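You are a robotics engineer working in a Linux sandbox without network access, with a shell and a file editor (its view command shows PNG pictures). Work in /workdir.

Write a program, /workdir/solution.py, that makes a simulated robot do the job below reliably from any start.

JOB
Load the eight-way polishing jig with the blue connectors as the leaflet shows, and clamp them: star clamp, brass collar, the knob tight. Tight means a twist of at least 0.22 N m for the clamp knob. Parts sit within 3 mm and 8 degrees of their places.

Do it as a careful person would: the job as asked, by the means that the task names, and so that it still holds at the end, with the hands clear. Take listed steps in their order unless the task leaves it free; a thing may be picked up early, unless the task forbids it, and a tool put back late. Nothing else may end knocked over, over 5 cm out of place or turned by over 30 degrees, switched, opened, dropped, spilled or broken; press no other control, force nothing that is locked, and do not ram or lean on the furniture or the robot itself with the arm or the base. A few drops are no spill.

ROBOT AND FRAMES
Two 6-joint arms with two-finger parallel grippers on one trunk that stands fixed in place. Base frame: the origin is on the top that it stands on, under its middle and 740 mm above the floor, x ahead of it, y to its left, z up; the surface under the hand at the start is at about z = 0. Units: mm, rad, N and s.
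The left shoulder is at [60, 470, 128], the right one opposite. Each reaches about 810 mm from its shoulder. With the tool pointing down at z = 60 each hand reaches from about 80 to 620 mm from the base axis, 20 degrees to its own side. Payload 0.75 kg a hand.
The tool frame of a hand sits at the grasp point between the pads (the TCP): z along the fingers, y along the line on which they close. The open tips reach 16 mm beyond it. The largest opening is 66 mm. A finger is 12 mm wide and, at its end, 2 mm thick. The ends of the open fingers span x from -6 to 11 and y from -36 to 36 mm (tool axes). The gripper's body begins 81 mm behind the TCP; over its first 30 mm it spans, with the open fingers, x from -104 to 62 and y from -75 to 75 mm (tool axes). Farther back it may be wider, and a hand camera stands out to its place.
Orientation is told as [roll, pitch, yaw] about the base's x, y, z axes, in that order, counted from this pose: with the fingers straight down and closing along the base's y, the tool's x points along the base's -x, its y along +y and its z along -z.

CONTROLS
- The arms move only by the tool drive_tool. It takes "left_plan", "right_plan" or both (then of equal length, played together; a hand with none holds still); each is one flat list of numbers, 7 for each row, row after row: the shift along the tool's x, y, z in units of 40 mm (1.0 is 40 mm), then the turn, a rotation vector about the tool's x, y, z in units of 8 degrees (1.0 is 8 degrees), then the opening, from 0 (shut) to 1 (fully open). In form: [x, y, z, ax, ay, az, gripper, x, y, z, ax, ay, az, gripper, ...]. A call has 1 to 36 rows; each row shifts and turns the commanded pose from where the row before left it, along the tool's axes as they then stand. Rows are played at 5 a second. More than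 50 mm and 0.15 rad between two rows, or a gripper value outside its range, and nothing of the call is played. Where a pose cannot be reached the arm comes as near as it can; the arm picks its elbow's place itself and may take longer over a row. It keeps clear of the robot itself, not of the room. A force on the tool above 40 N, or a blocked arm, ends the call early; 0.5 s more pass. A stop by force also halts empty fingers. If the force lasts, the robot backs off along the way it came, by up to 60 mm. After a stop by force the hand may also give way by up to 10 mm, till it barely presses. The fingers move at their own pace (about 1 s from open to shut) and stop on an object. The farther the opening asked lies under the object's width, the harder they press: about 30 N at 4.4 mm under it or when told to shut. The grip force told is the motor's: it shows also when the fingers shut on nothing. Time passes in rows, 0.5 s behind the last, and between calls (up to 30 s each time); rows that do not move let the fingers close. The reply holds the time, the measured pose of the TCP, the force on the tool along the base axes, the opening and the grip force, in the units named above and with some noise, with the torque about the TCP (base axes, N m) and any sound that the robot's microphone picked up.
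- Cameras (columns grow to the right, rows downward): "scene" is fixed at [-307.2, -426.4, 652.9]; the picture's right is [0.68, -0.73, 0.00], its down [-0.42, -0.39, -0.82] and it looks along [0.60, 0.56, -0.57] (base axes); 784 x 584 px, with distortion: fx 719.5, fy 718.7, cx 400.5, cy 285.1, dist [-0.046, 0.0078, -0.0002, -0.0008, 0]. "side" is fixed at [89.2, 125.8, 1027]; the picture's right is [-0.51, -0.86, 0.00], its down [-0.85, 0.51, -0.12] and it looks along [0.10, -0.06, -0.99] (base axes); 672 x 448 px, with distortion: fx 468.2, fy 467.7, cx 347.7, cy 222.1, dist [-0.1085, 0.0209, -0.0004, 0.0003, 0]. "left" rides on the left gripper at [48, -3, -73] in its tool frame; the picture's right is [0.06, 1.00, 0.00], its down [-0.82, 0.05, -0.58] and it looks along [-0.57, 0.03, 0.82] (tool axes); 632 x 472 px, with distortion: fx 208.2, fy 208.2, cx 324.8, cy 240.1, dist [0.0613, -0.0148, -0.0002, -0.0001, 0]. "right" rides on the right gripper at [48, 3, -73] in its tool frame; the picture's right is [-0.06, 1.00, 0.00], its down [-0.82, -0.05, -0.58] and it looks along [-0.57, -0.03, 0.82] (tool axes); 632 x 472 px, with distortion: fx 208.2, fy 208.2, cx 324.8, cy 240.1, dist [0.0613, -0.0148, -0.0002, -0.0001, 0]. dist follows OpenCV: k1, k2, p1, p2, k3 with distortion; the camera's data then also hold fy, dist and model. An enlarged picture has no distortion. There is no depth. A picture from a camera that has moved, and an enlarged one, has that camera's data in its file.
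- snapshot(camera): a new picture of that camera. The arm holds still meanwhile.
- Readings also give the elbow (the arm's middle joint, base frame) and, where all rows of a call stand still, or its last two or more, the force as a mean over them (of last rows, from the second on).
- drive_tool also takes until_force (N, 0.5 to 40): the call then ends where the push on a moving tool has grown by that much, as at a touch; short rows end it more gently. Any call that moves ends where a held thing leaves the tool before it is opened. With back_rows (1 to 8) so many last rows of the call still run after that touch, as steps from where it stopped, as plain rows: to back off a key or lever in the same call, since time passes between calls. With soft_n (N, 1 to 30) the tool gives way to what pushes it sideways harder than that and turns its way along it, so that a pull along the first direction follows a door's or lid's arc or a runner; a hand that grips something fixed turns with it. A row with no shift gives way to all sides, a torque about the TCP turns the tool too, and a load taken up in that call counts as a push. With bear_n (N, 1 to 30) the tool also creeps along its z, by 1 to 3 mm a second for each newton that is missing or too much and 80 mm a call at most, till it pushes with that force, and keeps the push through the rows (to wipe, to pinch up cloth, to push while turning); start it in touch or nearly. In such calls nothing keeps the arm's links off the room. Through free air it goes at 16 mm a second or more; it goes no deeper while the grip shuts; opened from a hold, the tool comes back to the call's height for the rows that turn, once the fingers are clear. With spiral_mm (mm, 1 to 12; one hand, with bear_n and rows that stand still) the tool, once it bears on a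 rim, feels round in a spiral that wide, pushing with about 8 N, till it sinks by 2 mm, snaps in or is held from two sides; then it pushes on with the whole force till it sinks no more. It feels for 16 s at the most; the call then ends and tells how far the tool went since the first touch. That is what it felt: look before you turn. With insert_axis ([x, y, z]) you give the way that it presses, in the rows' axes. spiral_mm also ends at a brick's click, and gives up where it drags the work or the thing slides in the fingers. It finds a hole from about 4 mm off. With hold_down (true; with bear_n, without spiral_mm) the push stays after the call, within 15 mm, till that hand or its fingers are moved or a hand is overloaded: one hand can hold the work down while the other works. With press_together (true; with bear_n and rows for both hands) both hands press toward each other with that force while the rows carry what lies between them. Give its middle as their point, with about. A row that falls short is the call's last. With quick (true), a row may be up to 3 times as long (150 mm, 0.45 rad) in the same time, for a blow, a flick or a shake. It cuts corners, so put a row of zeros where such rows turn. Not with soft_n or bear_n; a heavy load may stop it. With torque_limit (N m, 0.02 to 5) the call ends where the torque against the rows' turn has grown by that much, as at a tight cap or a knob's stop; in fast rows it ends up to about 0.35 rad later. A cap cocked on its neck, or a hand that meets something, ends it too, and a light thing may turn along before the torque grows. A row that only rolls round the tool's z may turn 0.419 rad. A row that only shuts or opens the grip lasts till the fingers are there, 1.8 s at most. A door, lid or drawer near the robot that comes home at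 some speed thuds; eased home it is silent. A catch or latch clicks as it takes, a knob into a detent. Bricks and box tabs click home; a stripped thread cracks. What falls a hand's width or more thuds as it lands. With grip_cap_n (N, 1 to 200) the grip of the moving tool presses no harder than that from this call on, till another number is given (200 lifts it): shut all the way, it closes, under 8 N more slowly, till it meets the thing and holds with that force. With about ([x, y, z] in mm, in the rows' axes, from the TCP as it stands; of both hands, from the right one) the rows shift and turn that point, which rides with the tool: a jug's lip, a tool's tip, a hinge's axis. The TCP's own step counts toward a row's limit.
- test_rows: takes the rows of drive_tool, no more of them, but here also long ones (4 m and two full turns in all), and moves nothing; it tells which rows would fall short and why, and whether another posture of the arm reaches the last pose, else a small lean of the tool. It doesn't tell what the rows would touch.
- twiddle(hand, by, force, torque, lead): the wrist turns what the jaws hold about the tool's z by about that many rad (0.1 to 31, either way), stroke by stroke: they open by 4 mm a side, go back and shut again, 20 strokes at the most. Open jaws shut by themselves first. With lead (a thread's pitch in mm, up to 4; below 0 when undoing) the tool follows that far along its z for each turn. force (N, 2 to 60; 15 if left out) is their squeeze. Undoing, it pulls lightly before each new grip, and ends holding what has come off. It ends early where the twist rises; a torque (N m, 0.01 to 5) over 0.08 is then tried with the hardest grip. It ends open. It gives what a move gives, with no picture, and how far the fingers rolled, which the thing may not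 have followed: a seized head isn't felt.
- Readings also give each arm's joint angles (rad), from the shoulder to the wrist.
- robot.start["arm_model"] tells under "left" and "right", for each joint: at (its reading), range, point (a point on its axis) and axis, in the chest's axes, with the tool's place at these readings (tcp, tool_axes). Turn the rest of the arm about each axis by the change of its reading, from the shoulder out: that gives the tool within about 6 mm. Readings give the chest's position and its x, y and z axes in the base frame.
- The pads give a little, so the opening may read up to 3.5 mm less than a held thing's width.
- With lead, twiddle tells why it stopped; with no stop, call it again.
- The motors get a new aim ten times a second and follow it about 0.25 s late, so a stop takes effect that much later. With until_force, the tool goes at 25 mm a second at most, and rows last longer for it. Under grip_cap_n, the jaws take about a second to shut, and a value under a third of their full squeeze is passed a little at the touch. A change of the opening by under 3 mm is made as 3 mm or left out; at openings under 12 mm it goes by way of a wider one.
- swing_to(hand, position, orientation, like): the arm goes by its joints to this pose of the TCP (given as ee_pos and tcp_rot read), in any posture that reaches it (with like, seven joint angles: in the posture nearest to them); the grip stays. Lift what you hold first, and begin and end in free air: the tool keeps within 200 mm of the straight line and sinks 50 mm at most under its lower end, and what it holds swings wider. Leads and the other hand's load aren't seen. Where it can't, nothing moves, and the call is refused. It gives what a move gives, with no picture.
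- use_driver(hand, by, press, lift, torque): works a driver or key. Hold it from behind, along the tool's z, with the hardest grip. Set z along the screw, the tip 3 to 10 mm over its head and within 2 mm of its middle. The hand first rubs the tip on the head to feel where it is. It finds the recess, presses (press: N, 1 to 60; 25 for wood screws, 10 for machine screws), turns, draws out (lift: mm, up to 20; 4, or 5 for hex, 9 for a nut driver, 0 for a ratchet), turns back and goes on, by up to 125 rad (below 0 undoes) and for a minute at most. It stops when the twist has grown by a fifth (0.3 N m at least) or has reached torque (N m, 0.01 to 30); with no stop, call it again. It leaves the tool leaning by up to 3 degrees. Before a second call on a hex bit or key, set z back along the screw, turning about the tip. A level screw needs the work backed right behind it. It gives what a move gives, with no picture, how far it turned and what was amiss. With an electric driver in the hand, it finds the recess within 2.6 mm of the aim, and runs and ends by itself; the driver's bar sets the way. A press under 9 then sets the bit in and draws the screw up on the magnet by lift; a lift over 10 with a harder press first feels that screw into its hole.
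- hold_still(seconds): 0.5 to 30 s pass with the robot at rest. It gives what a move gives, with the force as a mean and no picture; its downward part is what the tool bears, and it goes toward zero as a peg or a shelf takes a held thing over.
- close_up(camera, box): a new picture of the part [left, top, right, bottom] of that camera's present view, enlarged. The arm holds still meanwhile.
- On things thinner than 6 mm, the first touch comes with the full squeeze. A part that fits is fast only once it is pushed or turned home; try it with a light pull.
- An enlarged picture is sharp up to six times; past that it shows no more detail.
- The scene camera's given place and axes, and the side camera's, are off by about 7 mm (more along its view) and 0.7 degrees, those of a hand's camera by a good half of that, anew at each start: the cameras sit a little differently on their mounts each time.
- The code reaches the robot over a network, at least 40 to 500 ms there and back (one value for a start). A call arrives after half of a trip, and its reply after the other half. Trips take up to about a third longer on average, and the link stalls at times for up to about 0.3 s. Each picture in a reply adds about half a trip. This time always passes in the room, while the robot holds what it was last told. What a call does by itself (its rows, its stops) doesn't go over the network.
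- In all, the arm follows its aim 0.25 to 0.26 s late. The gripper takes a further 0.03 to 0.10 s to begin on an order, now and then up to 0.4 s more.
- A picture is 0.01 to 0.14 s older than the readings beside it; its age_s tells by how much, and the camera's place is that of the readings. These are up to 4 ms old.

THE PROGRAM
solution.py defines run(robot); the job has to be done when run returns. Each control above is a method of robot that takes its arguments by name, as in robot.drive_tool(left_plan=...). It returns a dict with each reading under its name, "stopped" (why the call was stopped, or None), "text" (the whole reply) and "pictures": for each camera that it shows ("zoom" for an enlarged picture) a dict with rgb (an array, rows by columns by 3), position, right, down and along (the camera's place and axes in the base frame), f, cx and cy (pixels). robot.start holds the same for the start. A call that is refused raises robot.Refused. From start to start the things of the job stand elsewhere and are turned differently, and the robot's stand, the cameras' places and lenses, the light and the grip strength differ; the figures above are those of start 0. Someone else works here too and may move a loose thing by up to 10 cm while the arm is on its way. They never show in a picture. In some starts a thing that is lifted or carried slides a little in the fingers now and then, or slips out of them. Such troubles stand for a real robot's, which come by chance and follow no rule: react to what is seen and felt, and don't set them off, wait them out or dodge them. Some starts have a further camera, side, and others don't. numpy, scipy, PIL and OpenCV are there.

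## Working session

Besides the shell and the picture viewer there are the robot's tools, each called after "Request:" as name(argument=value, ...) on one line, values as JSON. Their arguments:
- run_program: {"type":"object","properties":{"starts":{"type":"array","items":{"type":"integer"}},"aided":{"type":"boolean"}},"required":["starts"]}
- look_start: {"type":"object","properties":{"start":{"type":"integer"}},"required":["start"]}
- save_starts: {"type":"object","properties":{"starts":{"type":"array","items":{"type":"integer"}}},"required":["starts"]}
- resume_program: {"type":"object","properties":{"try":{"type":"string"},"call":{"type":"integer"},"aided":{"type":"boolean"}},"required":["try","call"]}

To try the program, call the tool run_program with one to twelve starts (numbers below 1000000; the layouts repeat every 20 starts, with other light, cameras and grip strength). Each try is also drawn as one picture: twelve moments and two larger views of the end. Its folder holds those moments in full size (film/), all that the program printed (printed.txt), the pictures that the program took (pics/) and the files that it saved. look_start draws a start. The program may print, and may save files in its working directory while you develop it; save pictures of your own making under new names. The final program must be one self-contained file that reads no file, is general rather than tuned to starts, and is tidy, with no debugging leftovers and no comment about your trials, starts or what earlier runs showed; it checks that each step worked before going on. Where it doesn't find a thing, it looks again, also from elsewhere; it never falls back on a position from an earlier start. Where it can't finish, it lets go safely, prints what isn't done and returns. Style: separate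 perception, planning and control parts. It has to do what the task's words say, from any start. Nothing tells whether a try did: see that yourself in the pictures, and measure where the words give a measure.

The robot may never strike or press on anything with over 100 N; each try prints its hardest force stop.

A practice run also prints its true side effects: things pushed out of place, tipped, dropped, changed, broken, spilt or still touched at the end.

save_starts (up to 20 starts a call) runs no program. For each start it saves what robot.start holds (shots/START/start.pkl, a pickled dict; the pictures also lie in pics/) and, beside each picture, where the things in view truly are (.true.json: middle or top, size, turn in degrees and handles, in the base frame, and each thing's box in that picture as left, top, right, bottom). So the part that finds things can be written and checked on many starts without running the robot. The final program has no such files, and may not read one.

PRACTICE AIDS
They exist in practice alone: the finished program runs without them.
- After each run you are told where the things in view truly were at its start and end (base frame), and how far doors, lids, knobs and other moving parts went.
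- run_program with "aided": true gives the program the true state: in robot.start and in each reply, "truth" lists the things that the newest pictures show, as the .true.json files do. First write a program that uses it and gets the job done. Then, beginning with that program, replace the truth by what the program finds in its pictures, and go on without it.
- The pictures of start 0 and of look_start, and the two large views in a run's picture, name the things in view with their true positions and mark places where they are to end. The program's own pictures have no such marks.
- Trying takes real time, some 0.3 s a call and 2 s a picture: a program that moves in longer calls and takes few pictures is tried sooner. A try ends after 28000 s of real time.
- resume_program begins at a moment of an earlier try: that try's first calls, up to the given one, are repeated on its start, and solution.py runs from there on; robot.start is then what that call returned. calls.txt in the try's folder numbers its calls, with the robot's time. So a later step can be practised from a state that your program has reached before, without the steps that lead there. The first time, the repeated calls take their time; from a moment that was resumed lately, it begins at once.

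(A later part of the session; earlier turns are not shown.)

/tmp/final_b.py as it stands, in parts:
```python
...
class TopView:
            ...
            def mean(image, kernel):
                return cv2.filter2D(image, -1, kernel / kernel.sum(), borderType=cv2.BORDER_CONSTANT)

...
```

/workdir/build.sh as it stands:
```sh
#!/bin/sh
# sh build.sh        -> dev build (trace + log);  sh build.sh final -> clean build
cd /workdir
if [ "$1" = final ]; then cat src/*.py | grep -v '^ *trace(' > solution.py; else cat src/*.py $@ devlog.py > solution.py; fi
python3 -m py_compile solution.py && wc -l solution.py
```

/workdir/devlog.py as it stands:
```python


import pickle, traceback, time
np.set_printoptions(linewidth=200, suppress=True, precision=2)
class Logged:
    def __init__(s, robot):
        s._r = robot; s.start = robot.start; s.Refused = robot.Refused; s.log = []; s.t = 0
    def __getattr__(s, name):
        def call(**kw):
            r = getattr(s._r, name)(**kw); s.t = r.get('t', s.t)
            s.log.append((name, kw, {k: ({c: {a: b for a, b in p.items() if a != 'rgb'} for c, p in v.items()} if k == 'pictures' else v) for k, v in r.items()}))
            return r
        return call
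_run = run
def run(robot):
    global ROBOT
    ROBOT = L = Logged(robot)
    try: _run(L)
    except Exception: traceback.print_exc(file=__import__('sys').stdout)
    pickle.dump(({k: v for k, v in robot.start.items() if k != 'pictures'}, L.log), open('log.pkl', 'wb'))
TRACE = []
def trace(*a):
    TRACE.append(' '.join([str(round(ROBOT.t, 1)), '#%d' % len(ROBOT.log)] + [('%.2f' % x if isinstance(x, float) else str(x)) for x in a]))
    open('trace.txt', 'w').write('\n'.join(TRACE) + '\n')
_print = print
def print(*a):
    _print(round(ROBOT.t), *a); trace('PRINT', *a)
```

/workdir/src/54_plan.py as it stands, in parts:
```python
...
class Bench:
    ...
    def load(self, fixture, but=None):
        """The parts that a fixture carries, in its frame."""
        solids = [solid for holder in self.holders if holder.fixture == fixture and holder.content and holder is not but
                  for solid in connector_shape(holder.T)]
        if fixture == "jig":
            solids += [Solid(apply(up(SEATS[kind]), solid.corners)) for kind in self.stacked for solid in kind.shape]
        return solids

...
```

```bash
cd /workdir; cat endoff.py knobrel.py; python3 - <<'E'
import pickle
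start,log=pickle.load(open('runs/041_start143/log.pkl','rb'))
for n,kw,r in log[::-1]:
    if r.get('truth'):
        for x in r['truth'][:14]: print(x)
        break
E
```

```text
from dev import *
import sys,re
for d in sorted(glob.glob(f'runs/{sys.argv[1]}_*'),key=lambda d:int(d.split('start')[1])):
    s,log=pickle.load(open(d+'/log.pkl','rb'))
    st=int(d.split('start')[1]); jx,jy,_=layout(st)['jig']
    T=None
    for _n,(_,_,r) in enumerate(log):
        t=r.get('truth') or []
        if sum('unpol' in x['name'] and np.hypot(x['centre'][0]-jx,x['centre'][1]-jy)<45 for x in t)==8 and any('jig' in x['name'] for x in t): T=t; last=_n
    if T is None: continue
    C=np.array([x['centre'][:2] for x in T if 'unpol' in x['name'] and np.hypot(x['centre'][0]-jx,x['centre'][1]-jy)<45])-[jx,jy]
    tl=[x['tilt'] for x in T if 'unpol' in x['name'] and np.hypot(x['centre'][0]-jx,x['centre'][1]-jy)<45]
    a=np.round(np.arctan2(C[:,1],C[:,0])/(np.pi/4))*np.pi/4
    N=36*np.c_[np.cos(a),np.sin(a)]; D=C-N
    tang=(D*np.c_[-np.sin(a),np.cos(a)]).sum(1)
    j=[x for x in T if 'jig' in x['name']][0]; star=[x for x in T if 'star' in x['name']]
    tr=open(d+'/trace.txt').read()
    tw=[float(l.split()[3]) for l in tr.split('\n') if ' twist ' in l and 'PRINT' not in l]
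    print(st,len(log)-last,'max %.1f tang %.1f mean'%(np.linalg.norm(D,axis=1).max(),tang.mean()),D.mean(0).round(1),'jig',np.array(j['centre'][:2])-[jx,jy],j['yaw'],'star yaw',[(x['yaw']+22.5)%45-22.5 for x in star],'tilt',max(tl),'tw',np.round(tw[-6:],2), len(tw))
import pickle,glob,re,sys,numpy as np
for d in sorted(sum([glob.glob(f'runs/{a}_*') for a in sys.argv[1:]],[])):
    try: s,log=pickle.load(open(d+'/log.pkl','rb'))
    except Exception: continue
    L=open(d+'/trace.txt').read().split('\n')
    e=[l for l in L if 'stroke ended' in l]
    if not e: continue
    n=int(e[0].split()[1][1:]); out=[]
    h='left' if 'left_plan' in log[n-1][1] else 'right'
    k0=None
    for k in range(n,len(log)+1):
        nm,kw,r=log[k-1]
        if nm not in('drive_tool','swing_to'): continue
        T={x['name'][:5]:x['yaw'] for x in r.get('truth') or []}
        if 'clamp' in T and 'eight' in T:
            if k0 is None: k0=T['clamp']; j0=T['eight']
            out.append('%s%d/%d(%.2f)'%('S' if nm=='swing_to' else '',(T['clamp']-k0+180)%360-180,(T['eight']-j0+180)%360-180,r[h+'_wrist_torque'][2]))
    print(d[5:],' '.join(out))
{'name': 'unpolished connector', 'centre': [291.0, 98.0, 48.0], 'size': [9.0, 7.0, 52.0], 'yaw': -93.0, 'tilt': 3, 'foot_top_z': [22.0, 74.0]}
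{'name': 'unpolished connector', 'centre': [281.0, 124.0, 48.0], 'size': [9.0, 7.0, 52.0], 'yaw': -47.0, 'tilt': 0, 'foot_top_z': [22.0, 74.0]}
{'name': 'unpolished connector', 'centre': [257.0, 136.0, 48.0], 'size': [9.0, 7.0, 52.0], 'yaw': -2.0, 'tilt': 0, 'foot_top_z': [22.0, 74.0]}
{'name': 'unpolished connector', 'centre': [231.0, 127.0, 48.0], 'size': [9.0, 7.0, 52.0], 'yaw': -137.0, 'tilt': 1, 'foot_top_z': [22.0, 74.0]}
{'name': 'unpolished connector', 'centre': [219.0, 103.0, 48.0], 'size': [9.0, 7.0, 52.0], 'yaw': -93.0, 'tilt': 5, 'foot_top_z': [22.0, 74.0]}
{'name': 'unpolished connector', 'centre': [228.0, 76.0, 48.0], 'size': [9.0, 7.0, 52.0], 'yaw': -46.0, 'tilt': 1, 'foot_top_z': [22.0, 74.0]}
{'name': 'unpolished connector', 'centre': [253.0, 64.0, 48.0], 'size': [9.0, 7.0, 52.0], 'yaw': -1.0, 'tilt': 0, 'foot_top_z': [22.0, 74.0]}
{'name': 'unpolished connector', 'centre': [278.0, 73.0, 48.0], 'size': [9.0, 7.0, 52.0], 'yaw': 42.0, 'tilt': 4, 'foot_top_z': [22.0, 74.0]}
{'name': 'star clamp', 'centre': [255.0, 100.0, 63.0], 'size': [92.0, 92.0, 34.0], 'yaw': 176.0, 'tilt': 0, 'foot_top_z': [45.0, 80.0]}
{'name': 'brass collar', 'centre': [255.0, 100.0, 86.0], 'size': [32.0, 30.0, 12.0], 'yaw': -129.0, 'tilt': 0, 'foot_top_z': [80.0, 92.0]}
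{'name': 'clamp knob', 'centre': [255.0, 100.0, 102.0], 'size': [37.0, 37.0, 20.0], 'yaw': -79.0, 'tilt': 0, 'foot_top_z': [92.0, 112.0]}
{'name': 'brass thumb nut', 'centre': [255.0, -500.0, 53.0], 'size': [28.0, 28.0, 15.0], 'yaw': -90.0, 'tilt': 0, 'foot_top_z': [46.0, 61.0]}
{'name': 'guide pulley', 'centre': [255.0, -542.0, 23.0], 'size': [48.0, 47.0, 22.0], 'yaw': -90.0, 'tilt': 0, 'foot_top_z': [12.0, 34.0]}
{'name': 'bridge bar', 'centre': [255.0, -600.0, 41.0], 'size': [228.0, 24.0, 10.0], 'yaw': -90.0, 'tilt': 0, 'foot_top_z': [36.0, 46.0]}
```

```bash
cd /workdir && cat > starturn.py <<'E'
"""starturn.py runs... : star yaw / jig yaw (truth) whenever they change after the star is seated"""
import pickle,glob,sys,numpy as np
for d in sorted(sum([glob.glob(f'runs/{a}*') for a in sys.argv[1:]],[])):
    try: s,log=pickle.load(open(d+'/log.pkl','rb'))
    except Exception: continue
    L=open(d+'/trace.txt').read().split('\n')
    marks={}
    for l in L:
        for key,m in (('sits star','|star'),('sits brass','|collar'),('first stroke','|first'),('stroke ended','|END'),('sits clamp','|knob')):
            if key in l: marks[int(l.split()[1][1:])]=m
    out=[];last=None;tw=0
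    for k,(nm,kw,r) in enumerate(log,1):
        T={x['name'][:5]:x for x in r.get('truth') or [] if 'thumb' not in x['name']}
        if 'star ' in T and 'eight' in T and abs(T['star ']['centre'][2]-63)<1.5:
            cur=(round((T['star ']['yaw']+22.5)%45-22.5),round(T['eight']['yaw']+90))
            if cur!=last:
                tz=max((r.get(h+'_wrist_torque',[0,0,0])[2] for h in('left','right')),key=abs)
                out.append('%d/%d(%.2f)'%(*cur,tz)); last=cur
        if k in marks: out.append(marks[k])
    if out: print(d[5:],' '.join(out))
E
python3 starturn.py 027 028 029 034 038 039 040 041 | cut -c1-230
```

```text
027_start63 0/0(-0.02) |star |collar 1/0(-0.04) 0/-1(0.06) |first -1/-1(-0.05) 2/1(-0.37) |END 1/0(0.24) -1/-1(0.27) -1/-2(0.45) |knob
027_start68 0/0(0.02) |star |collar -1/-1(0.05) |first -2/-1(-0.18) |END -1/-1(0.13) -2/-2(0.37) |knob
027_start69 0/0(-0.01) |star |collar -1/0(0.09) |first -1/-1(0.05) -2/-1(0.08) -1/-1(0.09) 1/1(-0.20) |END -1/0(0.23) -2/-1(0.34) -2/-2(0.42) |knob
027_start71 1/0(-0.06) |star 0/0(0.02) |collar |first 0/-1(0.04) 0/0(-0.01) 0/-1(0.08) -1/-1(0.09) |END -2/-1(0.27) -3/-2(0.45) |knob
027_start72 0/0(0.01) |star |collar |first -1/0(0.06) -1/-1(0.02) 0/0(-0.03) -1/-1(0.07) -2/-2(-0.44) |END -1/-1(0.06) -2/-2(0.18) |knob
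027_start77 0/0(-0.04) |star |collar |first -1/-1(0.02) |END -2/-2(0.37) -1/-2(-0.01) |knob
028_start80 1/0(-0.02) |star 0/0(0.03) |collar |first 1/0(0.04) 0/0(0.04) -1/-1(0.06) |END -1/-2(0.40) |knob
028_start82 0/0(0.03) |star |collar |first 0/-1(0.04) -1/-1(0.09) 0/-1(0.04) -1/-1(0.06) |END -2/-1(0.28) -2/-2(0.42) -3/-2(0.42) |knob
028_start84 0/0(0.05) |star |collar -1/-1(0.09) |first -2/-2(-0.28) |END -3/-2(0.49) |knob
028_start85 -1/-1(0.01) |star -1/0(0.02) |collar -1/-1(0.01) |first -1/0(-0.06) 0/0(-0.02) -1/-1(0.10) -2/-2(-0.18) |END |knob
028_start86 0/0(0.09) |star |collar |first 0/-1(0.08) -1/-1(0.09) -2/-1(0.15) -1/-1(-0.03) 1/1(-0.20) |END -1/-1(0.24) -2/-1(0.32) -3/-2(0.42) |knob
028_start87 -1/0(0.03) 0/0(0.05) |star |collar -1/-1(0.01) |first -2/-1(-0.06) -1/-1(0.02) -2/-1(0.10) -2/-2(-0.02) -2/-1(-0.01) -1/-1(0.11) -2/-2(-0.20) |END -1/-2(-0.09) |knob
028_start90 0/0(0.03) |star |collar |first -1/-1(0.01) -2/-2(-0.27) |END |knob
028_start93 0/0(-0.03) |star |collar -1/0(0.04) |first 0/0(0.06) -1/0(0.03) -1/-1(0.04) -2/-1(0.02) -1/-1(-0.04) -2/-1(0.04) -1/-1(-0.03) -2/-2(-0.28) |END |knob
028_start95 0/0(-0.01) |star |collar -1/0(0.04) |first 0/0(0.01) -1/-1(0.03) -1/0(0.04) -1/-1(-0.03) -1/0(0.03) -1/-1(0.11) 0/0(-0.28) |END -1/0(0.27) -2/-2(0.35) |knob
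028_start96 -1/0(0.01) |star 0/0(-0.01) |collar -1/-1(0.04) |first -1/0(0.00) -1/-1(0.04) -1/0(0.04) -1/-1(0.07) -2/-1(0.08) -2/-2(-0.20) |END |knob
028_start98 0/0(-0.03) |star |collar |first -1/0(0.05) 0/0(-0.05) -1/0(0.01) -1/-1(0.04) 0/0(-0.11) |END -1/-1(0.33) -2/-2(0.51) |knob
028_start99 -1/0(-0.04) 0/0(0.03) |star |collar -1/0(-0.06) |first -1/-1(0.06) -1/0(-0.03) -1/-1(0.05) -1/0(-0.01) -1/-1(0.09) -2/-2(-0.30) |END -1/-1(0.17) -2/-2(0.33) |knob
029_start100 3/0(0.05) 1/0(-0.03) |star |collar 0/0(-0.01) -1/-1(0.02) |first -1/0(0.06) -1/-1(0.11) 0/-1(-0.24) |END 0/0(0.02) 0/-1(0.24) -1/-1(0.26) -2/-2(0.41) |knob
029_start106 0/0(-0.04) |star |collar |first -1/-1(0.11) 0/-1(-0.02) -1/-1(0.03) -2/-2(-0.27) |END |knob
034_start131 0/0(0.06) |star |collar -1/0(-0.01) -1/-1(0.07) |first -2/-2(-0.24) |END -1/-2(0.07) -2/-2(0.23) |knob
034_start141 0/0(0.03) |star 1/0(0.08) |collar 0/0(0.03) |first -1/-1(0.04) 0/-1(0.03) 0/0(0.03) -2/-2(-0.33) |END |knob
038_start140 0/0(-0.04) |star 1/0(0.01) |collar 0/0(-0.03) |first |first -1/-1(0.04) -2/-2(0.05) -1/-1(-0.02) -2/-2(0.12) -1/-2(0.11) |END |knob
038_start143 -1/-1(0.03)
038_start145 0/0(-0.04) |star |collar |first -1/-1(0.10) 0/0(-0.01) -1/-1(0.04) 0/-1(-0.12) |END -1/-1(0.11) -1/-2(0.32) |knob
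038_start159 -1/-1(-0.07) -1/0(0.09) |star 0/0(0.01) |collar 0/-1(0.03) |first -1/-1(0.00) 0/0(-0.01) -1/-1(0.04) -2/-2(0.11) -1/-1(-0.01) -2/-1(0.07) -2/-2(-0.17) |END |knob
039_start143 0/-1(-0.02) |star |collar |knob |knob |knob |knob 0/0(0.01) -1/-1(0.09) |first -1/0(0.00) -1/-1(0.09) -2/-2(0.05) -2/-1(0.04) -2/-2(0.16) -1/-1(-0.30) |END -2/-1(0.13) -2/-2(0.35) |knob
040_start143 0/-1(0.05) |star |collar 0/0(-0.03) |first 0/-1(0.10) -1/-1(0.07) -2/-2(-0.27) |END |knob
041_start143 0/-1(0.00) |star |collar 0/0(-0.05) |first -1/-1(0.11) -1/-2(0.12) -1/-1(-0.06) -1/-2(0.10) -2/-2(0.00) -1/-2(-0.01) -2/-2(0.07) |END -3/-2(0.38) -4/-2(0.31) |knob
```

```bash
cd /workdir && python3 endoff.py 041; python3 endoff.py 040; python3 endoff.py 039; python3 endoff.py 038; python3 knobrel.py 041 040 039 038; grep -E "stroke|twist" runs/041_start143/trace.txt | cut -c1-150; sed -n '/^def /,$p' devlog.py | head -5 >/dev/null
```

```text
143 2 max 3.0 tang -2.2 mean [-0.3  0.1] jig [0. 0.] -92.0 star yaw [-4.0] tilt 5 tw [0.25 0.24 0.19 0.3  0.22 0.32] 8
143 2 max 1.6 tang -0.9 mean [-0.   0.1] jig [0. 0.] -92.0 star yaw [-2.0] tilt 1 tw [-0.02  0.18  0.18  0.28  0.26  0.31] 6
143 2 max 2.0 tang -1.1 mean [-0. -0.] jig [0. 0.] -92.0 star yaw [-2.0] tilt 1 tw [-0.12  0.1   0.26  0.25  0.37] 5
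140 2 max 1.6 tang -0.9 mean [ 0.1 -0. ] jig [0. 0.] -92.0 star yaw [-1.0] tilt 1 tw [-0.    0.14  0.31] 3
143 23 max 1.6 tang -0.5 mean [ 0.4 -0.1] jig [0. 0.] -91.0 star yaw [-1.0] tilt 2 tw [] 0
145 2 max 1.6 tang -1.1 mean [ 0.1 -0. ] jig [0. 0.] -92.0 star yaw [-1.0] tilt 1 tw [0.25 0.24 0.23 0.29 0.28 0.35] 10
159 2 max 2.0 tang -1.1 mean [-0.1 -0.1] jig [0. 0.] -92.0 star yaw [-2.0] tilt 1 tw [0.09 0.19 0.27 0.3 ] 4
038_start140 0/0(-0.21) 0/0(0.08) 0/0(0.21) -1/0(0.40) S-2/0(-0.01) -2/0(0.03) -2/0(0.01) S-2/0(0.01) -2/0(0.00)
038_start145 0/0(-0.12) -1/0(0.11) -1/0(0.28) -3/0(0.30) -4/0(0.34) -6/0(0.36) -7/0(0.40) -9/-1(0.32) -10/-1(0.44) -12/-1(0.41) -13/-1(0.49) S-14/-1(0.04) -14/-1(0.01) -14/-1(-0.03) S-14/-1(0.01) -14/-1(0.00)
038_start159 0/0(-0.17) 0/0(0.16) -1/0(0.27) -2/0(0.36) -3/0(0.40) S-4/0(0.08) -4/0(0.02) -4/0(0.02) S-4/0(0.01) -4/0(0.02)
039_start143 0/0(-0.30) 0/0(-0.04) 0/0(0.17) -1/-1(0.35) -2/-1(0.40) -3/-1(0.49) S-4/-1(0.02) -4/-1(-0.01) -4/-1(0.02) S-4/-1(-0.01) -4/-1(0.01)
040_start143 0/0(-0.27) 0/0(0.01) 0/0(0.24) -1/0(0.29) -2/0(0.39) -3/0(0.37) -4/0(0.43) S-5/0(0.03) -5/0(0.06) -5/0(0.01) S-5/0(-0.03) -5/0(-0.04)
041_start143 0/0(-0.21) 1/0(0.02) 0/0(0.18) -1/0(0.38) -2/0(0.38) -4/0(0.31) -6/0(0.42) -8/0(0.34) -9/0(0.45) S-9/0(-0.02) -9/0(-0.02) -9/0(0.01) S-9/0(-0.03) -9/0(0.02)
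929.9 #142 first stroke None [-1.4  1.1  6.7]
960.3 #157 stroke 0.08 [-2.6  3.7  0. ]
981.4 #165 stroke 0.08 [-1.5  2.1  0.1]
1010.2 #178 stroke 0.09 [-0.7 -0.1  3.2]
1036.6 #188 stroke 0.06 [0.4 0.2 1.2]
1060.6 #196 stroke 0.05 [ 2.  -6.3  3.7]
1080.4 #204 stroke 0.06 [ 0.2 -1.7  0.5]
1093.1 #210 stroke ended stopped in row 5 (left hand): the torque grew by the amount asked; the commanded pose is now the measured one 1.72
1097.6 #213 twist -0.07 1.73
1102.1 #216 twist 0.11 1.71
1106.6 #219 twist 0.25 1.69
1111.1 #222 twist 0.24 1.66
1115.7 #225 twist 0.19 1.63
1120.2 #228 twist 0.30 1.60
1124.7 #231 twist 0.22 1.57
1129.2 #234 twist 0.32 1.55
1135.6 #239 PRINT The knob took a twist of 0.32 N m.
```

```bash
cd /workdir && cat > twistfit.py <<'E'
import pickle,glob,sys,numpy as np
np.set_printoptions(linewidth=200,suppress=True,precision=2)
res=[];single=[]
for d in sorted(sum([glob.glob(f'runs/{a}*') for a in sys.argv[1:]],[])):
    try: s,log=pickle.load(open(d+'/log.pkl','rb'))
    except Exception: continue
    L=open(d+'/trace.txt').read().split('\n')
    tw=[(int(l.split()[1][1:]),float(l.split()[3])) for l in L if ' twist ' in l and 'PRINT' not in l]
    e=[int(l.split()[1][1:]) for l in L if 'stroke ended' in l]
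    fr=[float(l.split()[3]) for l in L if ' stroke ' in l and 'ended' not in l and 'first' not in l]
    if not tw or not e: continue
    h='left' if 'left_plan' in log[e[0]-1][1] else 'right'
    def truth(k):
        T={x['name'][:5]:x for x in log[k-1][2].get('truth') or [] if 'thumb' not in x['name']}
        return T['clamp']['yaw']-T['eight']['yaw'], (T['star ']['yaw']-T['eight']['yaw']+22.5)%45-22.5
    try: a=np.array([-((truth(k)[0]-truth(e[0])[0]+180)%360-180) for k,_ in tw])
    except KeyError: continue
    t=np.array([v for _,v in tw])
    for k,_ in tw:
        if log[k-1][0]=='hold_still': single.append([log[j][2][h+'_wrist_torque'][2] for j in range(k-3,k)])
    m=a>=2
    est=np.mean(t[m]+0.012*(a[-1]-a[m])) if m.any() else np.nan
    if m.sum()>1: res+=list((t[m]-0.012*a[m]-np.mean(t[m]-0.012*a[m]))*np.sqrt(m.sum()/(m.sum()-1)))
    print(d[5:],'fr %.2f'%np.median(fr),'est %.2f'%est,'star',truth(len(log))[1] if any('star' in x['name'] for x in log[-1][2]['truth']) else '',' '.join('%d:%.2f'%x for x in zip(a,t)))
print('resid',np.std(res),'single sd',np.sqrt(np.mean(np.var(single,axis=1,ddof=1))), np.mean(np.array(single)-np.mean(single,1)[:,None],0))
E
python3 twistfit.py 027 028 029 032 034 038 039 040 041 2>&1 | cut -c1-200
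```

```text
Traceback (most recent call last):
  File "/workdir/twistfit.py", line 24, in <module>
    print(d[5:],'fr %.2f'%np.median(fr),'est %.2f'%est,'star',truth(len(log))[1] if any('star' in x['name'] for x in log[-1][2]['truth']) else '',' '.join('%d:%.2f'%x for x in zip(a,t)))
                                                              ~~~~~^^^^^^^^^^
  File "/workdir/twistfit.py", line 15, in truth
    return T['clamp']['yaw']-T['eight']['yaw'], (T['star ']['yaw']-T['eight']['yaw']+22.5)%45-22.5
                             ~^^^^^^^^^
KeyError: 'eight'
```

```bash
cd /workdir && python3 - <<'E'
s=open('twistfit.py').read()
s=s.replace("""'star',truth(len(log))[1] if any('star' in x['name'] for x in log[-1][2]['truth']) else '',""","'star',truth(tw[-1][0])[1],")
open('twistfit.py','w').write(s)
E
python3 twistfit.py 027 028 029 032 034 038 039 040 041 2>&1 | cut -c1-200
```

```text
027_start63 fr 0.06 est 0.53 star 1.0 0:-0.02 0:0.18 1:0.21 1:0.39 2:0.53
027_start68 fr 0.06 est 0.38 star 0.0 -1:0.07 0:0.31 1:0.36 2:0.38
027_start69 fr 0.08 est 0.46 star 0.0 0:0.01 0:0.15 1:0.26 1:0.34 2:0.46
027_start71 fr 0.04 est 0.41 star -1.0 0:0.01 1:0.23 2:0.39 3:0.41
027_start72 fr 0.07 est 0.43 star 0.0 0:-0.01 0:0.11 1:0.35 2:0.42 4:0.41
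027_start77 fr 0.07 est nan star 0.0 0:0.09 0:0.30 0:0.34 0:0.31
028_start80 fr 0.06 est 0.42 star 1.0 0:0.08 1:0.26 1:0.34 3:0.42
028_start82 fr 0.06 est 0.36 star -1.0 -1:0.10 1:0.22 2:0.31 2:0.36 4:0.36
028_start84 fr 0.05 est 0.50 star -1.0 -1:0.12 0:0.32 2:0.44 4:0.53
028_start85 fr 0.08 est 0.38 star 0.0 0:0.03 1:0.21 2:0.36 4:0.37
028_start86 fr 0.08 est 0.36 star -1.0 0:0.04 0:0.16 1:0.24 2:0.34 4:0.36
028_start87 fr 0.07 est 0.35 star 0.0 0:0.07 2:0.15 3:0.38 5:0.36 7:0.38
028_start90 fr 0.04 est 0.42 star 0.0 0:0.10 0:0.30 2:0.40 3:0.42
028_start93 fr 0.04 est 0.46 star 0.0 0:0.11 1:0.20 2:0.43 4:0.46
028_start95 fr 0.03 est 0.36 star 0.0 0:0.06 1:0.25 1:0.32 1:0.24 2:0.29 2:0.36 3:0.42
028_start96 fr 0.05 est 0.46 star 0.0 0:0.06 1:0.27 2:0.42 4:0.47
028_start98 fr 0.06 est 0.47 star 0.0 0:0.19 0:0.27 0:0.45 2:0.47
028_start99 fr 0.07 est 0.37 star 0.0 1:0.10 1:0.26 3:0.30 5:0.33 7:0.27 8:0.34 10:0.39
029_start100 fr 0.07 est 0.25 star 0.0 0:-0.05 0:0.17 2:0.16 2:0.27 3:0.31
029_start106 fr 0.07 est 0.27 star 0.0 0:-0.00 1:0.08 2:0.22 3:0.21 4:0.35
032_start86 fr 0.05 est 0.30 star 0.0 0:0.05 2:0.11 2:0.17 3:0.21 5:0.25 7:0.23 7:0.24 9:0.27 10:0.28 12:0.33
034_start131 fr 0.07 est 0.31 star 0.0 0:-0.01 1:0.15 2:0.16 4:0.21 5:0.27 6:0.26 8:0.29 9:0.29 11:0.34
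034_start141 fr 0.04 est 0.30 star 0.0 -1:0.01 0:0.17 1:0.24 3:0.25 4:0.34
038_start140 fr 0.06 est 0.31 star 1.0 0:-0.00 1:0.14 2:0.31
038_start145 fr 0.07 est 0.32 star 1.0 1:0.01 2:0.18 3:0.20 5:0.23 6:0.25 8:0.24 8:0.23 10:0.29 11:0.28 13:0.35
038_start159 fr 0.05 est 0.30 star 0.0 0:0.09 1:0.19 2:0.27 4:0.30
039_start143 fr 0.06 est 0.32 star 0.0 0:-0.12 0:0.10 0:0.26 2:0.25 3:0.37
040_start143 fr 0.06 est 0.28 star 0.0 0:-0.02 0:0.18 2:0.18 3:0.28 4:0.26 5:0.31
041_start143 fr 0.07 est 0.30 star -2.0 -1:-0.07 0:0.11 2:0.25 3:0.24 5:0.19 6:0.30 8:0.22 9:0.32
resid 0.043493834910406266 single sd 0.047978169638959366 [ 0.04 -0.01 -0.04]
```

```bash
cd /workdir && sh build.sh final && cp solution.py /tmp/final_e.py; grep -n "trace\|HOOK\|pickle\|open(" solution.py; python3 -m pyflakes solution.py 2>&1 | head; awk 'length>130' solution.py | wc -l; grep -n "#" solution.py | grep -v "=====\|-----" ; sed -n 1,30p solution.py; python3 - <<'E'
import ast,collections,re
src=open('/workdir/solution.py').read()
t=ast.parse(src)
names=[n.name for n in ast.walk(t) if isinstance(n,(ast.FunctionDef,ast.ClassDef))]
for n in t.body:
    if isinstance(n,ast.Assign):
        names+=[x.id for x in ast.walk(n.targets[0]) if isinstance(x,ast.Name)]
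print([n for n in set(names) if len(re.findall(r'\b'+n+r'\b',src))<2])
for f in ast.walk(t):
    if isinstance(f,ast.FunctionDef):
        st={x.id for x in ast.walk(f) if isinstance(x,ast.Name) and isinstance(x.ctx,ast.Store)}
        ld={x.id for x in ast.walk(f) if isinstance(x,ast.Name) and isinstance(x.ctx,ast.Load)}
        if st-ld-{'_'}: print(f.name,st-ld)
E
```

```text
1895 solution.py
python3.13: No module named pyflakes
0
16:# Geometry: poses are 4 x 4 matrices, lengths mm, angles rad
159:# The shapes of the things and of the fingers, each in its own frame (origin under its middle)
287:# Perception: pictures, and fitting the outline of a model to them
489:# Perception: finding things on the table
581:# Perception: what the camera on a hand sees
731:# Planning: the arms' geometry
890:# Planning: what is where on the bench, which hand takes what, and how
1102:# Control: one arm
1266:# Control: what one hand can do, guided by its camera
1545:        # The knob catches on the thread at a touch, so it hovers higher.
1618:# The job
1621:# Where a hand looks down from: x, y toward its own side, and how far it leans.
"""Loads the eight-way polishing jig with the blue connectors and clamps them with star clamp, collar and knob.

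Perception fits the outlines of the things to the pictures of the hand cameras. Planning keeps track of what is
where, learns how far the arms stand from their readings, and chooses hands and grips. Control moves one hand at
a time under the eye of its camera. The job, at the end of the file, takes the steps in order and checks each."""

import cv2
import numpy as np
from scipy.linalg import block_diag
from scipy.optimize import linear_sum_assignment
from scipy.spatial import ConvexHull
from scipy.spatial.transform import Rotation


# ======================================================================================
# Geometry: poses are 4 x 4 matrices, lengths mm, angles rad
# ======================================================================================

DEG = np.pi / 180
DOWN = np.diag([-1.0, 1.0, -1.0])


def pose(position=(0, 0, 0), rotation=None):
    T = np.eye(4)
    T[:3, 3] = position
    if rotation is not None:
        T[:3, :3] = rotation
    return T


['run']
```

Request:
run_program(starts=[162,164,166,169,172,177], aided=false)

```text
start 162: the program ran to its end; ended at 883 s after 551 calls; force stops 0; side effects: none; picture: runs/042_start162/film.png
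truly, at the start (base frame, mm): unpolished connector middle [240.0, 329.0, 36.0], turned -90.0 degrees; unpolished connector middle [240.0, 297.0, 36.0], turned -90.0 degrees; unpolished connector middle [240.0, 233.0, 36.0], turned -90.0 degrees; unpolished connector middle [240.0, 201.0, 36.0], turned -90.0 degrees; unpolished connector middle [240.0, -101.0, 36.0], turned -90.0 degrees; unpolished connector middle [240.0, -165.0, 36.0], turned -90.0 degrees; unpolished connector middle [240.0, -197.0, 36.0], turned -90.0 degrees; unpolished connector middle [240.0, -229.0, 36.0], turned -90.0 degrees; star clamp middle [131.0, 131.0, 17.0], turned -113.0 degrees; brass collar middle [408.0, -153.0, 6.0], turned -77.0 degrees; clamp knob middle [370.0, -95.0, 10.0], turned 3.0 degrees; unpolished connector middle [240.0, 265.0, 36.0], turned -90.0 degrees; eight-way polishing jig middle [305.0, 50.0, 56.0], turned -90.0 degrees; unpolished connector middle [240.0, -133.0, 36.0], turned -90.0 degrees; leaflet middle [583.0, 14.0, 133.0], turned -95.0 degrees; scrap tray middle [310.0, -410.0, 18.0], turned -90.0 degrees
truly, at the end (base frame, mm): unpolished connector middle [341.0, 47.0, 48.0], turned 88.0 degrees; unpolished connector middle [332.0, 74.0, 48.0], turned -47.0 degrees; unpolished connector middle [307.0, 86.0, 48.0], turned -3.0 degrees; unpolished connector middle [280.0, 76.0, 48.0], turned -137.0 degrees; unpolished connector middle [269.0, 51.0, 48.0], turned -92.0 degrees; unpolished connector middle [329.0, 23.0, 48.0], turned 43.0 degrees; unpolished connector middle [278.0, 26.0, 48.0], turned -48.0 degrees; unpolished connector middle [303.0, 14.0, 48.0], turned -2.0 degrees; star clamp middle [305.0, 50.0, 63.0], turned -93.0 degrees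; brass collar middle [305.0, 50.0, 86.0], turned -61.0 degrees; clamp knob middle [305.0, 50.0, 102.0], turned -132.0 degrees; brass thumb nut middle [305.0, -550.0, 53.0], turned -90.0 degrees; scrap tray middle [310.0, -410.0, 18.0], turned -90.0 degrees; guide pulley middle [305.0, -592.0, 23.0], turned -90.0 degrees; bridge bar middle [305.0, -650.0, 41.0], turned -90.0 degrees; capstan roller middle [305.0, -650.0, 23.0], turned -90.0 degrees
The knob took a twist of 0.31 N m.
Done: eight connectors loaded; star clamp, collar and knob on; the knob tight.

start 164: the program ran to its end; ended at 870 s after 553 calls; force stops 0; side effects: none; picture: runs/042_start164/film.png
truly, at the start (base frame, mm): unpolished connector middle [190.0, 379.0, 36.0], turned -90.0 degrees; unpolished connector middle [190.0, 347.0, 36.0], turned -90.0 degrees; unpolished connector middle [190.0, 283.0, 36.0], turned -90.0 degrees; unpolished connector middle [190.0, 251.0, 36.0], turned -90.0 degrees; unpolished connector middle [190.0, -51.0, 36.0], turned -90.0 degrees; unpolished connector middle [190.0, -115.0, 36.0], turned -90.0 degrees; unpolished connector middle [190.0, -147.0, 36.0], turned -90.0 degrees; unpolished connector middle [190.0, -179.0, 36.0], turned -90.0 degrees; star clamp middle [275.0, 268.0, 17.0], turned -153.0 degrees; brass collar middle [390.0, 264.0, 6.0], turned 69.0 degrees; clamp knob middle [281.0, -144.0, 10.0], turned -17.0 degrees; unpolished connector middle [190.0, -83.0, 36.0], turned -90.0 degrees; eight-way polishing jig middle [255.0, 100.0, 56.0], turned -90.0 degrees; unpolished connector middle [190.0, 315.0, 36.0], turned -90.0 degrees; leaflet middle [562.0, 65.0, 133.0], turned -84.0 degrees; scrap tray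 middle [260.0, -360.0, 18.0], turned -90.0 degrees
truly, at the end (base frame, mm): unpolished connector middle [291.0, 99.0, 48.0], turned -92.0 degrees; unpolished connector middle [281.0, 125.0, 48.0], turned -47.0 degrees; unpolished connector middle [256.0, 136.0, 48.0], turned 178.0 degrees; unpolished connector middle [230.0, 127.0, 48.0], turned -137.0 degrees; unpolished connector middle [219.0, 103.0, 48.0], turned -92.0 degrees; unpolished connector middle [228.0, 76.0, 48.0], turned -47.0 degrees; unpolished connector middle [253.0, 64.0, 48.0], turned -2.0 degrees; unpolished connector middle [280.0, 74.0, 48.0], turned 43.0 degrees; star clamp middle [255.0, 100.0, 63.0], turned 177.0 degrees; brass collar middle [255.0, 101.0, 86.0], turned 156.0 degrees; clamp knob middle [255.0, 100.0, 102.0], turned -165.0 degrees; brass thumb nut middle [255.0, -500.0, 53.0], turned -90.0 degrees; guide pulley middle [255.0, -542.0, 23.0], turned -90.0 degrees; bridge bar middle [255.0, -600.0, 41.0], turned -90.0 degrees; capstan roller middle [255.0, -600.0, 23.0], turned -90.0 degrees; guide head plate middle [255.0, -600.0, 27.0], turned -90.0 degrees
The knob took a twist of 0.32 N m.
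Done: eight connectors loaded; star clamp, collar and knob on; the knob tight.

start 166: the program ran to its end; ended at 872 s after 484 calls; force stops 0; side effects: none; picture: runs/042_start166/film.png
truly, at the start (base frame, mm): unpolished connector middle [240.0, 429.0, 36.0], turned -90.0 degrees; unpolished connector middle [240.0, 397.0, 36.0], turned -90.0 degrees; unpolished connector middle [240.0, 333.0, 36.0], turned -90.0 degrees; unpolished connector middle [240.0, 301.0, 36.0], turned -90.0 degrees; unpolished connector middle [240.0, -1.0, 36.0], turned -90.0 degrees; unpolished connector middle [240.0, -65.0, 36.0], turned -90.0 degrees; unpolished connector middle [240.0, -97.0, 36.0], turned -90.0 degrees; unpolished connector middle [240.0, -129.0, 36.0], turned -90.0 degrees; star clamp middle [72.0, 196.0, 17.0], turned -42.0 degrees; brass collar middle [112.0, -129.0, 6.0], turned 76.0 degrees; clamp knob middle [170.0, 74.0, 10.0], turned 160.0 degrees; brass thumb nut middle [305.0, -450.0, 53.0], turned -90.0 degrees; bridge bar middle [305.0, -550.0, 41.0], turned -90.0 degrees; guide pulley middle [305.0, -492.0, 23.0], turned -90.0 degrees; capstan roller middle [305.0, -550.0, 23.0], turned -90.0 degrees; leaflet middle [569.0, -550.0, 133.0], turned -90.0 degrees
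truly, at the end (base frame, mm): unpolished connector middle [328.0, 123.0, 48.0], turned -138.0 degrees; unpolished connector middle [341.0, 148.0, 48.0], turned 88.0 degrees; unpolished connector middle [306.0, 186.0, 48.0], turned 178.0 degrees; unpolished connector middle [280.0, 176.0, 48.0], turned -137.0 degrees; unpolished connector middle [269.0, 152.0, 48.0], turned -93.0 degrees; unpolished connector middle [331.0, 174.0, 48.0], turned 133.0 degrees; unpolished connector middle [278.0, 126.0, 48.0], turned -48.0 degrees; unpolished connector middle [302.0, 114.0, 48.0], turned -3.0 degrees; star clamp middle [305.0, 150.0, 63.0], turned -93.0 degrees; brass collar middle [304.0, 150.0, 86.0], turned 112.0 degrees; clamp knob middle [305.0, 150.0, 102.0], turned 2.0 degrees; brass thumb nut middle [305.0, -450.0, 53.0], turned -90.0 degrees; bridge bar middle [305.0, -550.0, 41.0], turned -90.0 degrees; guide pulley middle [305.0, -492.0, 23.0], turned -90.0 degrees; capstan roller middle [305.0, -550.0, 23.0], turned -90.0 degrees; unpolished connector middle [240.0, 365.0, 36.0], turned -90.0 degrees
The knob took a twist of 0.30 N m.
Done: eight connectors loaded; star clamp, collar and knob on; the knob tight.

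start 169: the program ran to its end; ended at 715 s after 482 calls; force stops 0; side effects: none; picture: runs/042_start169/film.png
truly, at the start (base frame, mm): unpolished connector middle [240.0, 429.0, 36.0], turned -90.0 degrees; unpolished connector middle [240.0, 397.0, 36.0], turned -90.0 degrees; unpolished connector middle [240.0, 333.0, 36.0], turned -90.0 degrees; unpolished connector middle [240.0, 301.0, 36.0], turned -90.0 degrees; unpolished connector middle [240.0, -1.0, 36.0], turned -90.0 degrees; unpolished connector middle [240.0, -65.0, 36.0], turned -90.0 degrees; unpolished connector middle [240.0, -97.0, 36.0], turned -90.0 degrees; unpolished connector middle [240.0, -129.0, 36.0], turned -90.0 degrees; star clamp middle [342.0, 455.0, 17.0], turned -9.0 degrees; brass collar middle [151.0, 133.0, 6.0], turned 10.0 degrees; clamp knob middle [113.0, 16.0, 10.0], turned -23.0 degrees; brass thumb nut middle [305.0, -450.0, 53.0], turned -90.0 degrees; bridge bar middle [305.0, -550.0, 41.0], turned -90.0 degrees; guide pulley middle [305.0, -492.0, 23.0], turned -90.0 degrees; capstan roller middle [305.0, -550.0, 23.0], turned -90.0 degrees; leaflet middle [569.0, -550.0, 133.0], turned -90.0 degrees
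truly, at the end (base frame, mm): unpolished connector middle [341.0, 149.0, 48.0], turned -92.0 degrees; unpolished connector middle [330.0, 124.0, 48.0], turned -137.0 degrees; unpolished connector middle [280.0, 175.0, 48.0], turned -136.0 degrees; unpolished connector middle [306.0, 186.0, 48.0], turned -2.0 degrees; unpolished connector middle [269.0, 150.0, 48.0], turned -91.0 degrees; unpolished connector middle [331.0, 174.0, 48.0], turned 133.0 degrees; unpolished connector middle [279.0, 125.0, 48.0], turned -46.0 degrees; unpolished connector middle [305.0, 114.0, 48.0], turned -2.0 degrees; star clamp middle [305.0, 150.0, 63.0], turned -47.0 degrees; brass collar middle [305.0, 150.0, 86.0], turned 26.0 degrees; clamp knob middle [305.0, 150.0, 102.0], turned 151.0 degrees; brass thumb nut middle [305.0, -450.0, 53.0], turned -90.0 degrees; bridge bar middle [305.0, -550.0, 41.0], turned -90.0 degrees; guide pulley middle [305.0, -492.0, 23.0], turned -90.0 degrees; capstan roller middle [305.0, -550.0, 23.0], turned -90.0 degrees; unpolished connector middle [240.0, 365.0, 36.0], turned -90.0 degrees
Setback: the clamp knob is no longer where it was
The knob took a twist of 0.34 N m.
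Done: eight connectors loaded; star clamp, collar and knob on; the knob tight.

start 172: the program ran to its end; ended at 896 s after 495 calls; force stops 0; side effects: none; picture: runs/042_start172/film.png
truly, at the start (base frame, mm): unpolished connector middle [190.0, 279.0, 36.0], turned -90.0 degrees; unpolished connector middle [190.0, 247.0, 36.0], turned -90.0 degrees; unpolished connector middle [190.0, 183.0, 36.0], turned -90.0 degrees; unpolished connector middle [190.0, 151.0, 36.0], turned -90.0 degrees; unpolished connector middle [190.0, -151.0, 36.0], turned -90.0 degrees; unpolished connector middle [190.0, -215.0, 36.0], turned -90.0 degrees; unpolished connector middle [190.0, -247.0, 36.0], turned -90.0 degrees; unpolished connector middle [190.0, -279.0, 36.0], turned -90.0 degrees; star clamp middle [310.0, 268.0, 17.0], turned 127.0 degrees; brass collar middle [137.0, 67.0, 6.0], turned 46.0 degrees; clamp knob middle [119.0, -346.0, 10.0], turned 179.0 degrees; leaflet middle [503.0, -40.0, 133.0], turned -86.0 degrees; unpolished connector middle [190.0, 215.0, 36.0], turned -90.0 degrees; eight-way polishing jig middle [255.0, 0.0, 56.0], turned -90.0 degrees; unpolished connector middle [190.0, -183.0, 36.0], turned -90.0 degrees; scrap tray middle [260.0, -460.0, 18.0], turned -90.0 degrees
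truly, at the end (base frame, mm): unpolished connector middle [256.0, 36.0, 48.0], turned 179.0 degrees; unpolished connector middle [281.0, 25.0, 48.0], turned 133.0 degrees; unpolished connector middle [219.0, 1.0, 48.0], turned -92.0 degrees; unpolished connector middle [230.0, 26.0, 48.0], turned -137.0 degrees; unpolished connector middle [229.0, -25.0, 48.0], turned -47.0 degrees; unpolished connector middle [254.0, -36.0, 48.0], turned -2.0 degrees; unpolished connector middle [279.0, -26.0, 48.0], turned 43.0 degrees; unpolished connector middle [291.0, -1.0, 48.0], turned 88.0 degrees; star clamp middle [255.0, 0.0, 63.0], turned 88.0 degrees; brass collar middle [255.0, 0.0, 86.0], turned -58.0 degrees; clamp knob middle [255.0, 0.0, 102.0], turned -29.0 degrees; brass thumb nut middle [255.0, -600.0, 53.0], turned -90.0 degrees; scrap tray middle [260.0, -460.0, 18.0], turned -90.0 degrees; guide pulley middle [255.0, -642.0, 23.0], turned -90.0 degrees; bridge bar middle [255.0, -700.0, 41.0], turned -90.0 degrees; capstan roller middle [255.0, -700.0, 23.0], turned -90.0 degrees
Setback: the clamp knob is no longer where it was
The knob took a twist of 0.32 N m.
Done: eight connectors loaded; star clamp, collar and knob on; the knob tight.

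start 177: the program ran to its end; ended at 790 s after 497 calls; force stops 0; side effects: none; picture: runs/042_start177/film.png
truly, at the start (base frame, mm): unpolished connector middle [240.0, 329.0, 36.0], turned -90.0 degrees; unpolished connector middle [240.0, 297.0, 36.0], turned -90.0 degrees; unpolished connector middle [240.0, 233.0, 36.0], turned -90.0 degrees; unpolished connector middle [240.0, 201.0, 36.0], turned -90.0 degrees; unpolished connector middle [240.0, -101.0, 36.0], turned -90.0 degrees; unpolished connector middle [240.0, -165.0, 36.0], turned -90.0 degrees; unpolished connector middle [240.0, -197.0, 36.0], turned -90.0 degrees; unpolished connector middle [240.0, -229.0, 36.0], turned -90.0 degrees; star clamp middle [153.0, 35.0, 17.0], turned -67.0 degrees; brass collar middle [346.0, -59.0, 6.0], turned -70.0 degrees; clamp knob middle [402.0, 23.0, 10.0], turned -63.0 degrees; unpolished connector middle [240.0, -133.0, 36.0], turned -90.0 degrees; eight-way polishing jig middle [305.0, 50.0, 56.0], turned -90.0 degrees; unpolished connector middle [240.0, 265.0, 36.0], turned -90.0 degrees; leaflet middle [568.0, 158.0, 133.0], turned -93.0 degrees; scrap tray middle [310.0, -410.0, 18.0], turned -90.0 degrees
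truly, at the end (base frame, mm): unpolished connector middle [341.0, 49.0, 48.0], turned 89.0 degrees; unpolished connector middle [332.0, 74.0, 48.0], turned 134.0 degrees; unpolished connector middle [307.0, 86.0, 48.0], turned 179.0 degrees; unpolished connector middle [280.0, 76.0, 48.0], turned -137.0 degrees; unpolished connector middle [269.0, 51.0, 48.0], turned -92.0 degrees; unpolished connector middle [330.0, 24.0, 48.0], turned 43.0 degrees; unpolished connector middle [279.0, 25.0, 48.0], turned -47.0 degrees; unpolished connector middle [304.0, 14.0, 48.0], turned -2.0 degrees; star clamp middle [305.0, 50.0, 63.0], turned -46.0 degrees; brass collar middle [305.0, 50.0, 86.0], turned 110.0 degrees; clamp knob middle [305.0, 50.0, 102.0], turned -125.0 degrees; brass thumb nut middle [305.0, -550.0, 53.0], turned -90.0 degrees; scrap tray middle [310.0, -410.0, 18.0], turned -90.0 degrees; guide pulley middle [305.0, -592.0, 23.0], turned -90.0 degrees; bridge bar middle [305.0, -650.0, 41.0], turned -90.0 degrees; capstan roller middle [305.0, -650.0, 23.0], turned -90.0 degrees
The knob took a twist of 0.30 N m.
Done: eight connectors loaded; star clamp, collar and knob on; the knob tight.
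```

```bash
cd /workdir; python3 knobrel.py 032 | cut -c1-900; python3 starturn.py 032; grep -n -A16 "def ease_back" runs/032_start86/solution.py; sed -n '/stroke ended/,$p' runs/032_start86/trace.txt | cut -c1-140
```

```text
032_start86 0/0(-0.15) 0/0(0.11) -2/0(0.18) -3/-1(0.25) -4/-1(0.33) -5/-1(0.36) -7/-1(0.36) -9/-1(0.32) -10/-2(0.37) -12/-2(0.40) -13/-2(0.45) S-14/-2(0.01) -14/-2(-0.08) -13/-2(-0.15) -12/-1(-0.12) -12/-1(-0.19) -10/-1(-0.22) S-10/-1(0.05) -10/-1(0.06) -10/-1(0.03) S-10/-1(0.01) -10/-1(0.03)
032_start86 0/0(-0.04) |star |collar -1/0(0.02) |first 0/0(-0.03) -1/0(0.05) |END 0/0(0.11) -1/-1(0.25) -2/-1(0.32) -2/-2(0.28) -1/-2(-0.15) -1/-1(-0.12) |knob
1589:    def ease_back(self):
1590-        """The twist takes the loaded jig along within the play of its nest. Turns it back to the middle, with far
1591-        less torque than would undo the knob."""
1592-        self.arm.relax()
1593-        for _ in range(5):
1594-            if self.star_turn() > -0.7 * DEG:
1595-                break
1596-            self.arm.roll(-0.016, 0.016, 2)
1597-
1598-    def tighten_knob(self):
1599-        """Turns the knob down, stroke by stroke, until it takes the twist, and lets go; returns the twist reached."""
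1600-        arm, friction = self.arm, []
1601-        if not self.eye.held:
1602-            self.reach_for_knob()
1603-        for _ in range(12):
1604-            self.new_grip()
1605-            arm.roll(0.15, 0.15, 1)
760.1 #509 stroke ended stopped in row 4 (left hand): the torque grew by the amount asked; the commanded pose is now the measured one 1.98
763.4 #512 twist 0.05 1.98
766.7 #515 twist 0.11 1.95
770.0 #518 twist 0.17 1.93
773.4 #521 twist 0.21 1.91
776.7 #524 twist 0.25 1.88
780.0 #527 twist 0.23 1.85
783.3 #530 twist 0.24 1.82
786.6 #533 twist 0.27 1.79
790.0 #536 twist 0.28 1.77
793.3 #539 twist 0.33 1.74
794.1 #541 sight jig 0.87 222 [-0.1  -0.02 -0.3 ]
794.1 #542 star turn 0.63 171 -1.60 [-0.21 -0.09 -0.01] [-0.08  0.09  0.01] 99.41
795.7 #544 sight jig 0.87 221 [-0.11 -0.03 -0.28]
795.7 #545 star turn 0.62 168 -1.56 [-0.17 -0.07 -0.06] [-0.07  0.15 -0.08] 99.69
797.3 #547 sight jig 0.88 224 [-0.31 -0.24 -0.32]
797.3 #548 star turn 0.65 175 -1.32 [-0.21 -0.02 -0.03] [-0.17  0.03 -0.15] 100.38
798.9 #550 sight jig 0.90 232 [-0.25 -0.21 -0.28]
798.9 #551 star turn 0.62 168 -0.85 [-0.28 -0.04 -0.28] [-0.02  0.11 -0.12] 101.30
800.5 #553 sight jig 0.91 234 [-0.25 -0.17 -0.3 ]
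800.5 #554 star turn 0.61 164 -0.70 [-0.22 -0.01 -0.32] [-0.31  0.   -0.19] 101.99
807.0 #559 sight jig 0.87 282 [0.24 0.7  0.07]
807.0 #560 sits clamp knob 0.79 158 [-0.53 -0.86  1.89] [-0.07  0.07 35.73]
807.0 #560 PRINT The knob took a twist of 0.33 N m.
807.0 #560 PRINT Done: eight connectors loaded; star clamp, collar and knob on; the knob tight.
```

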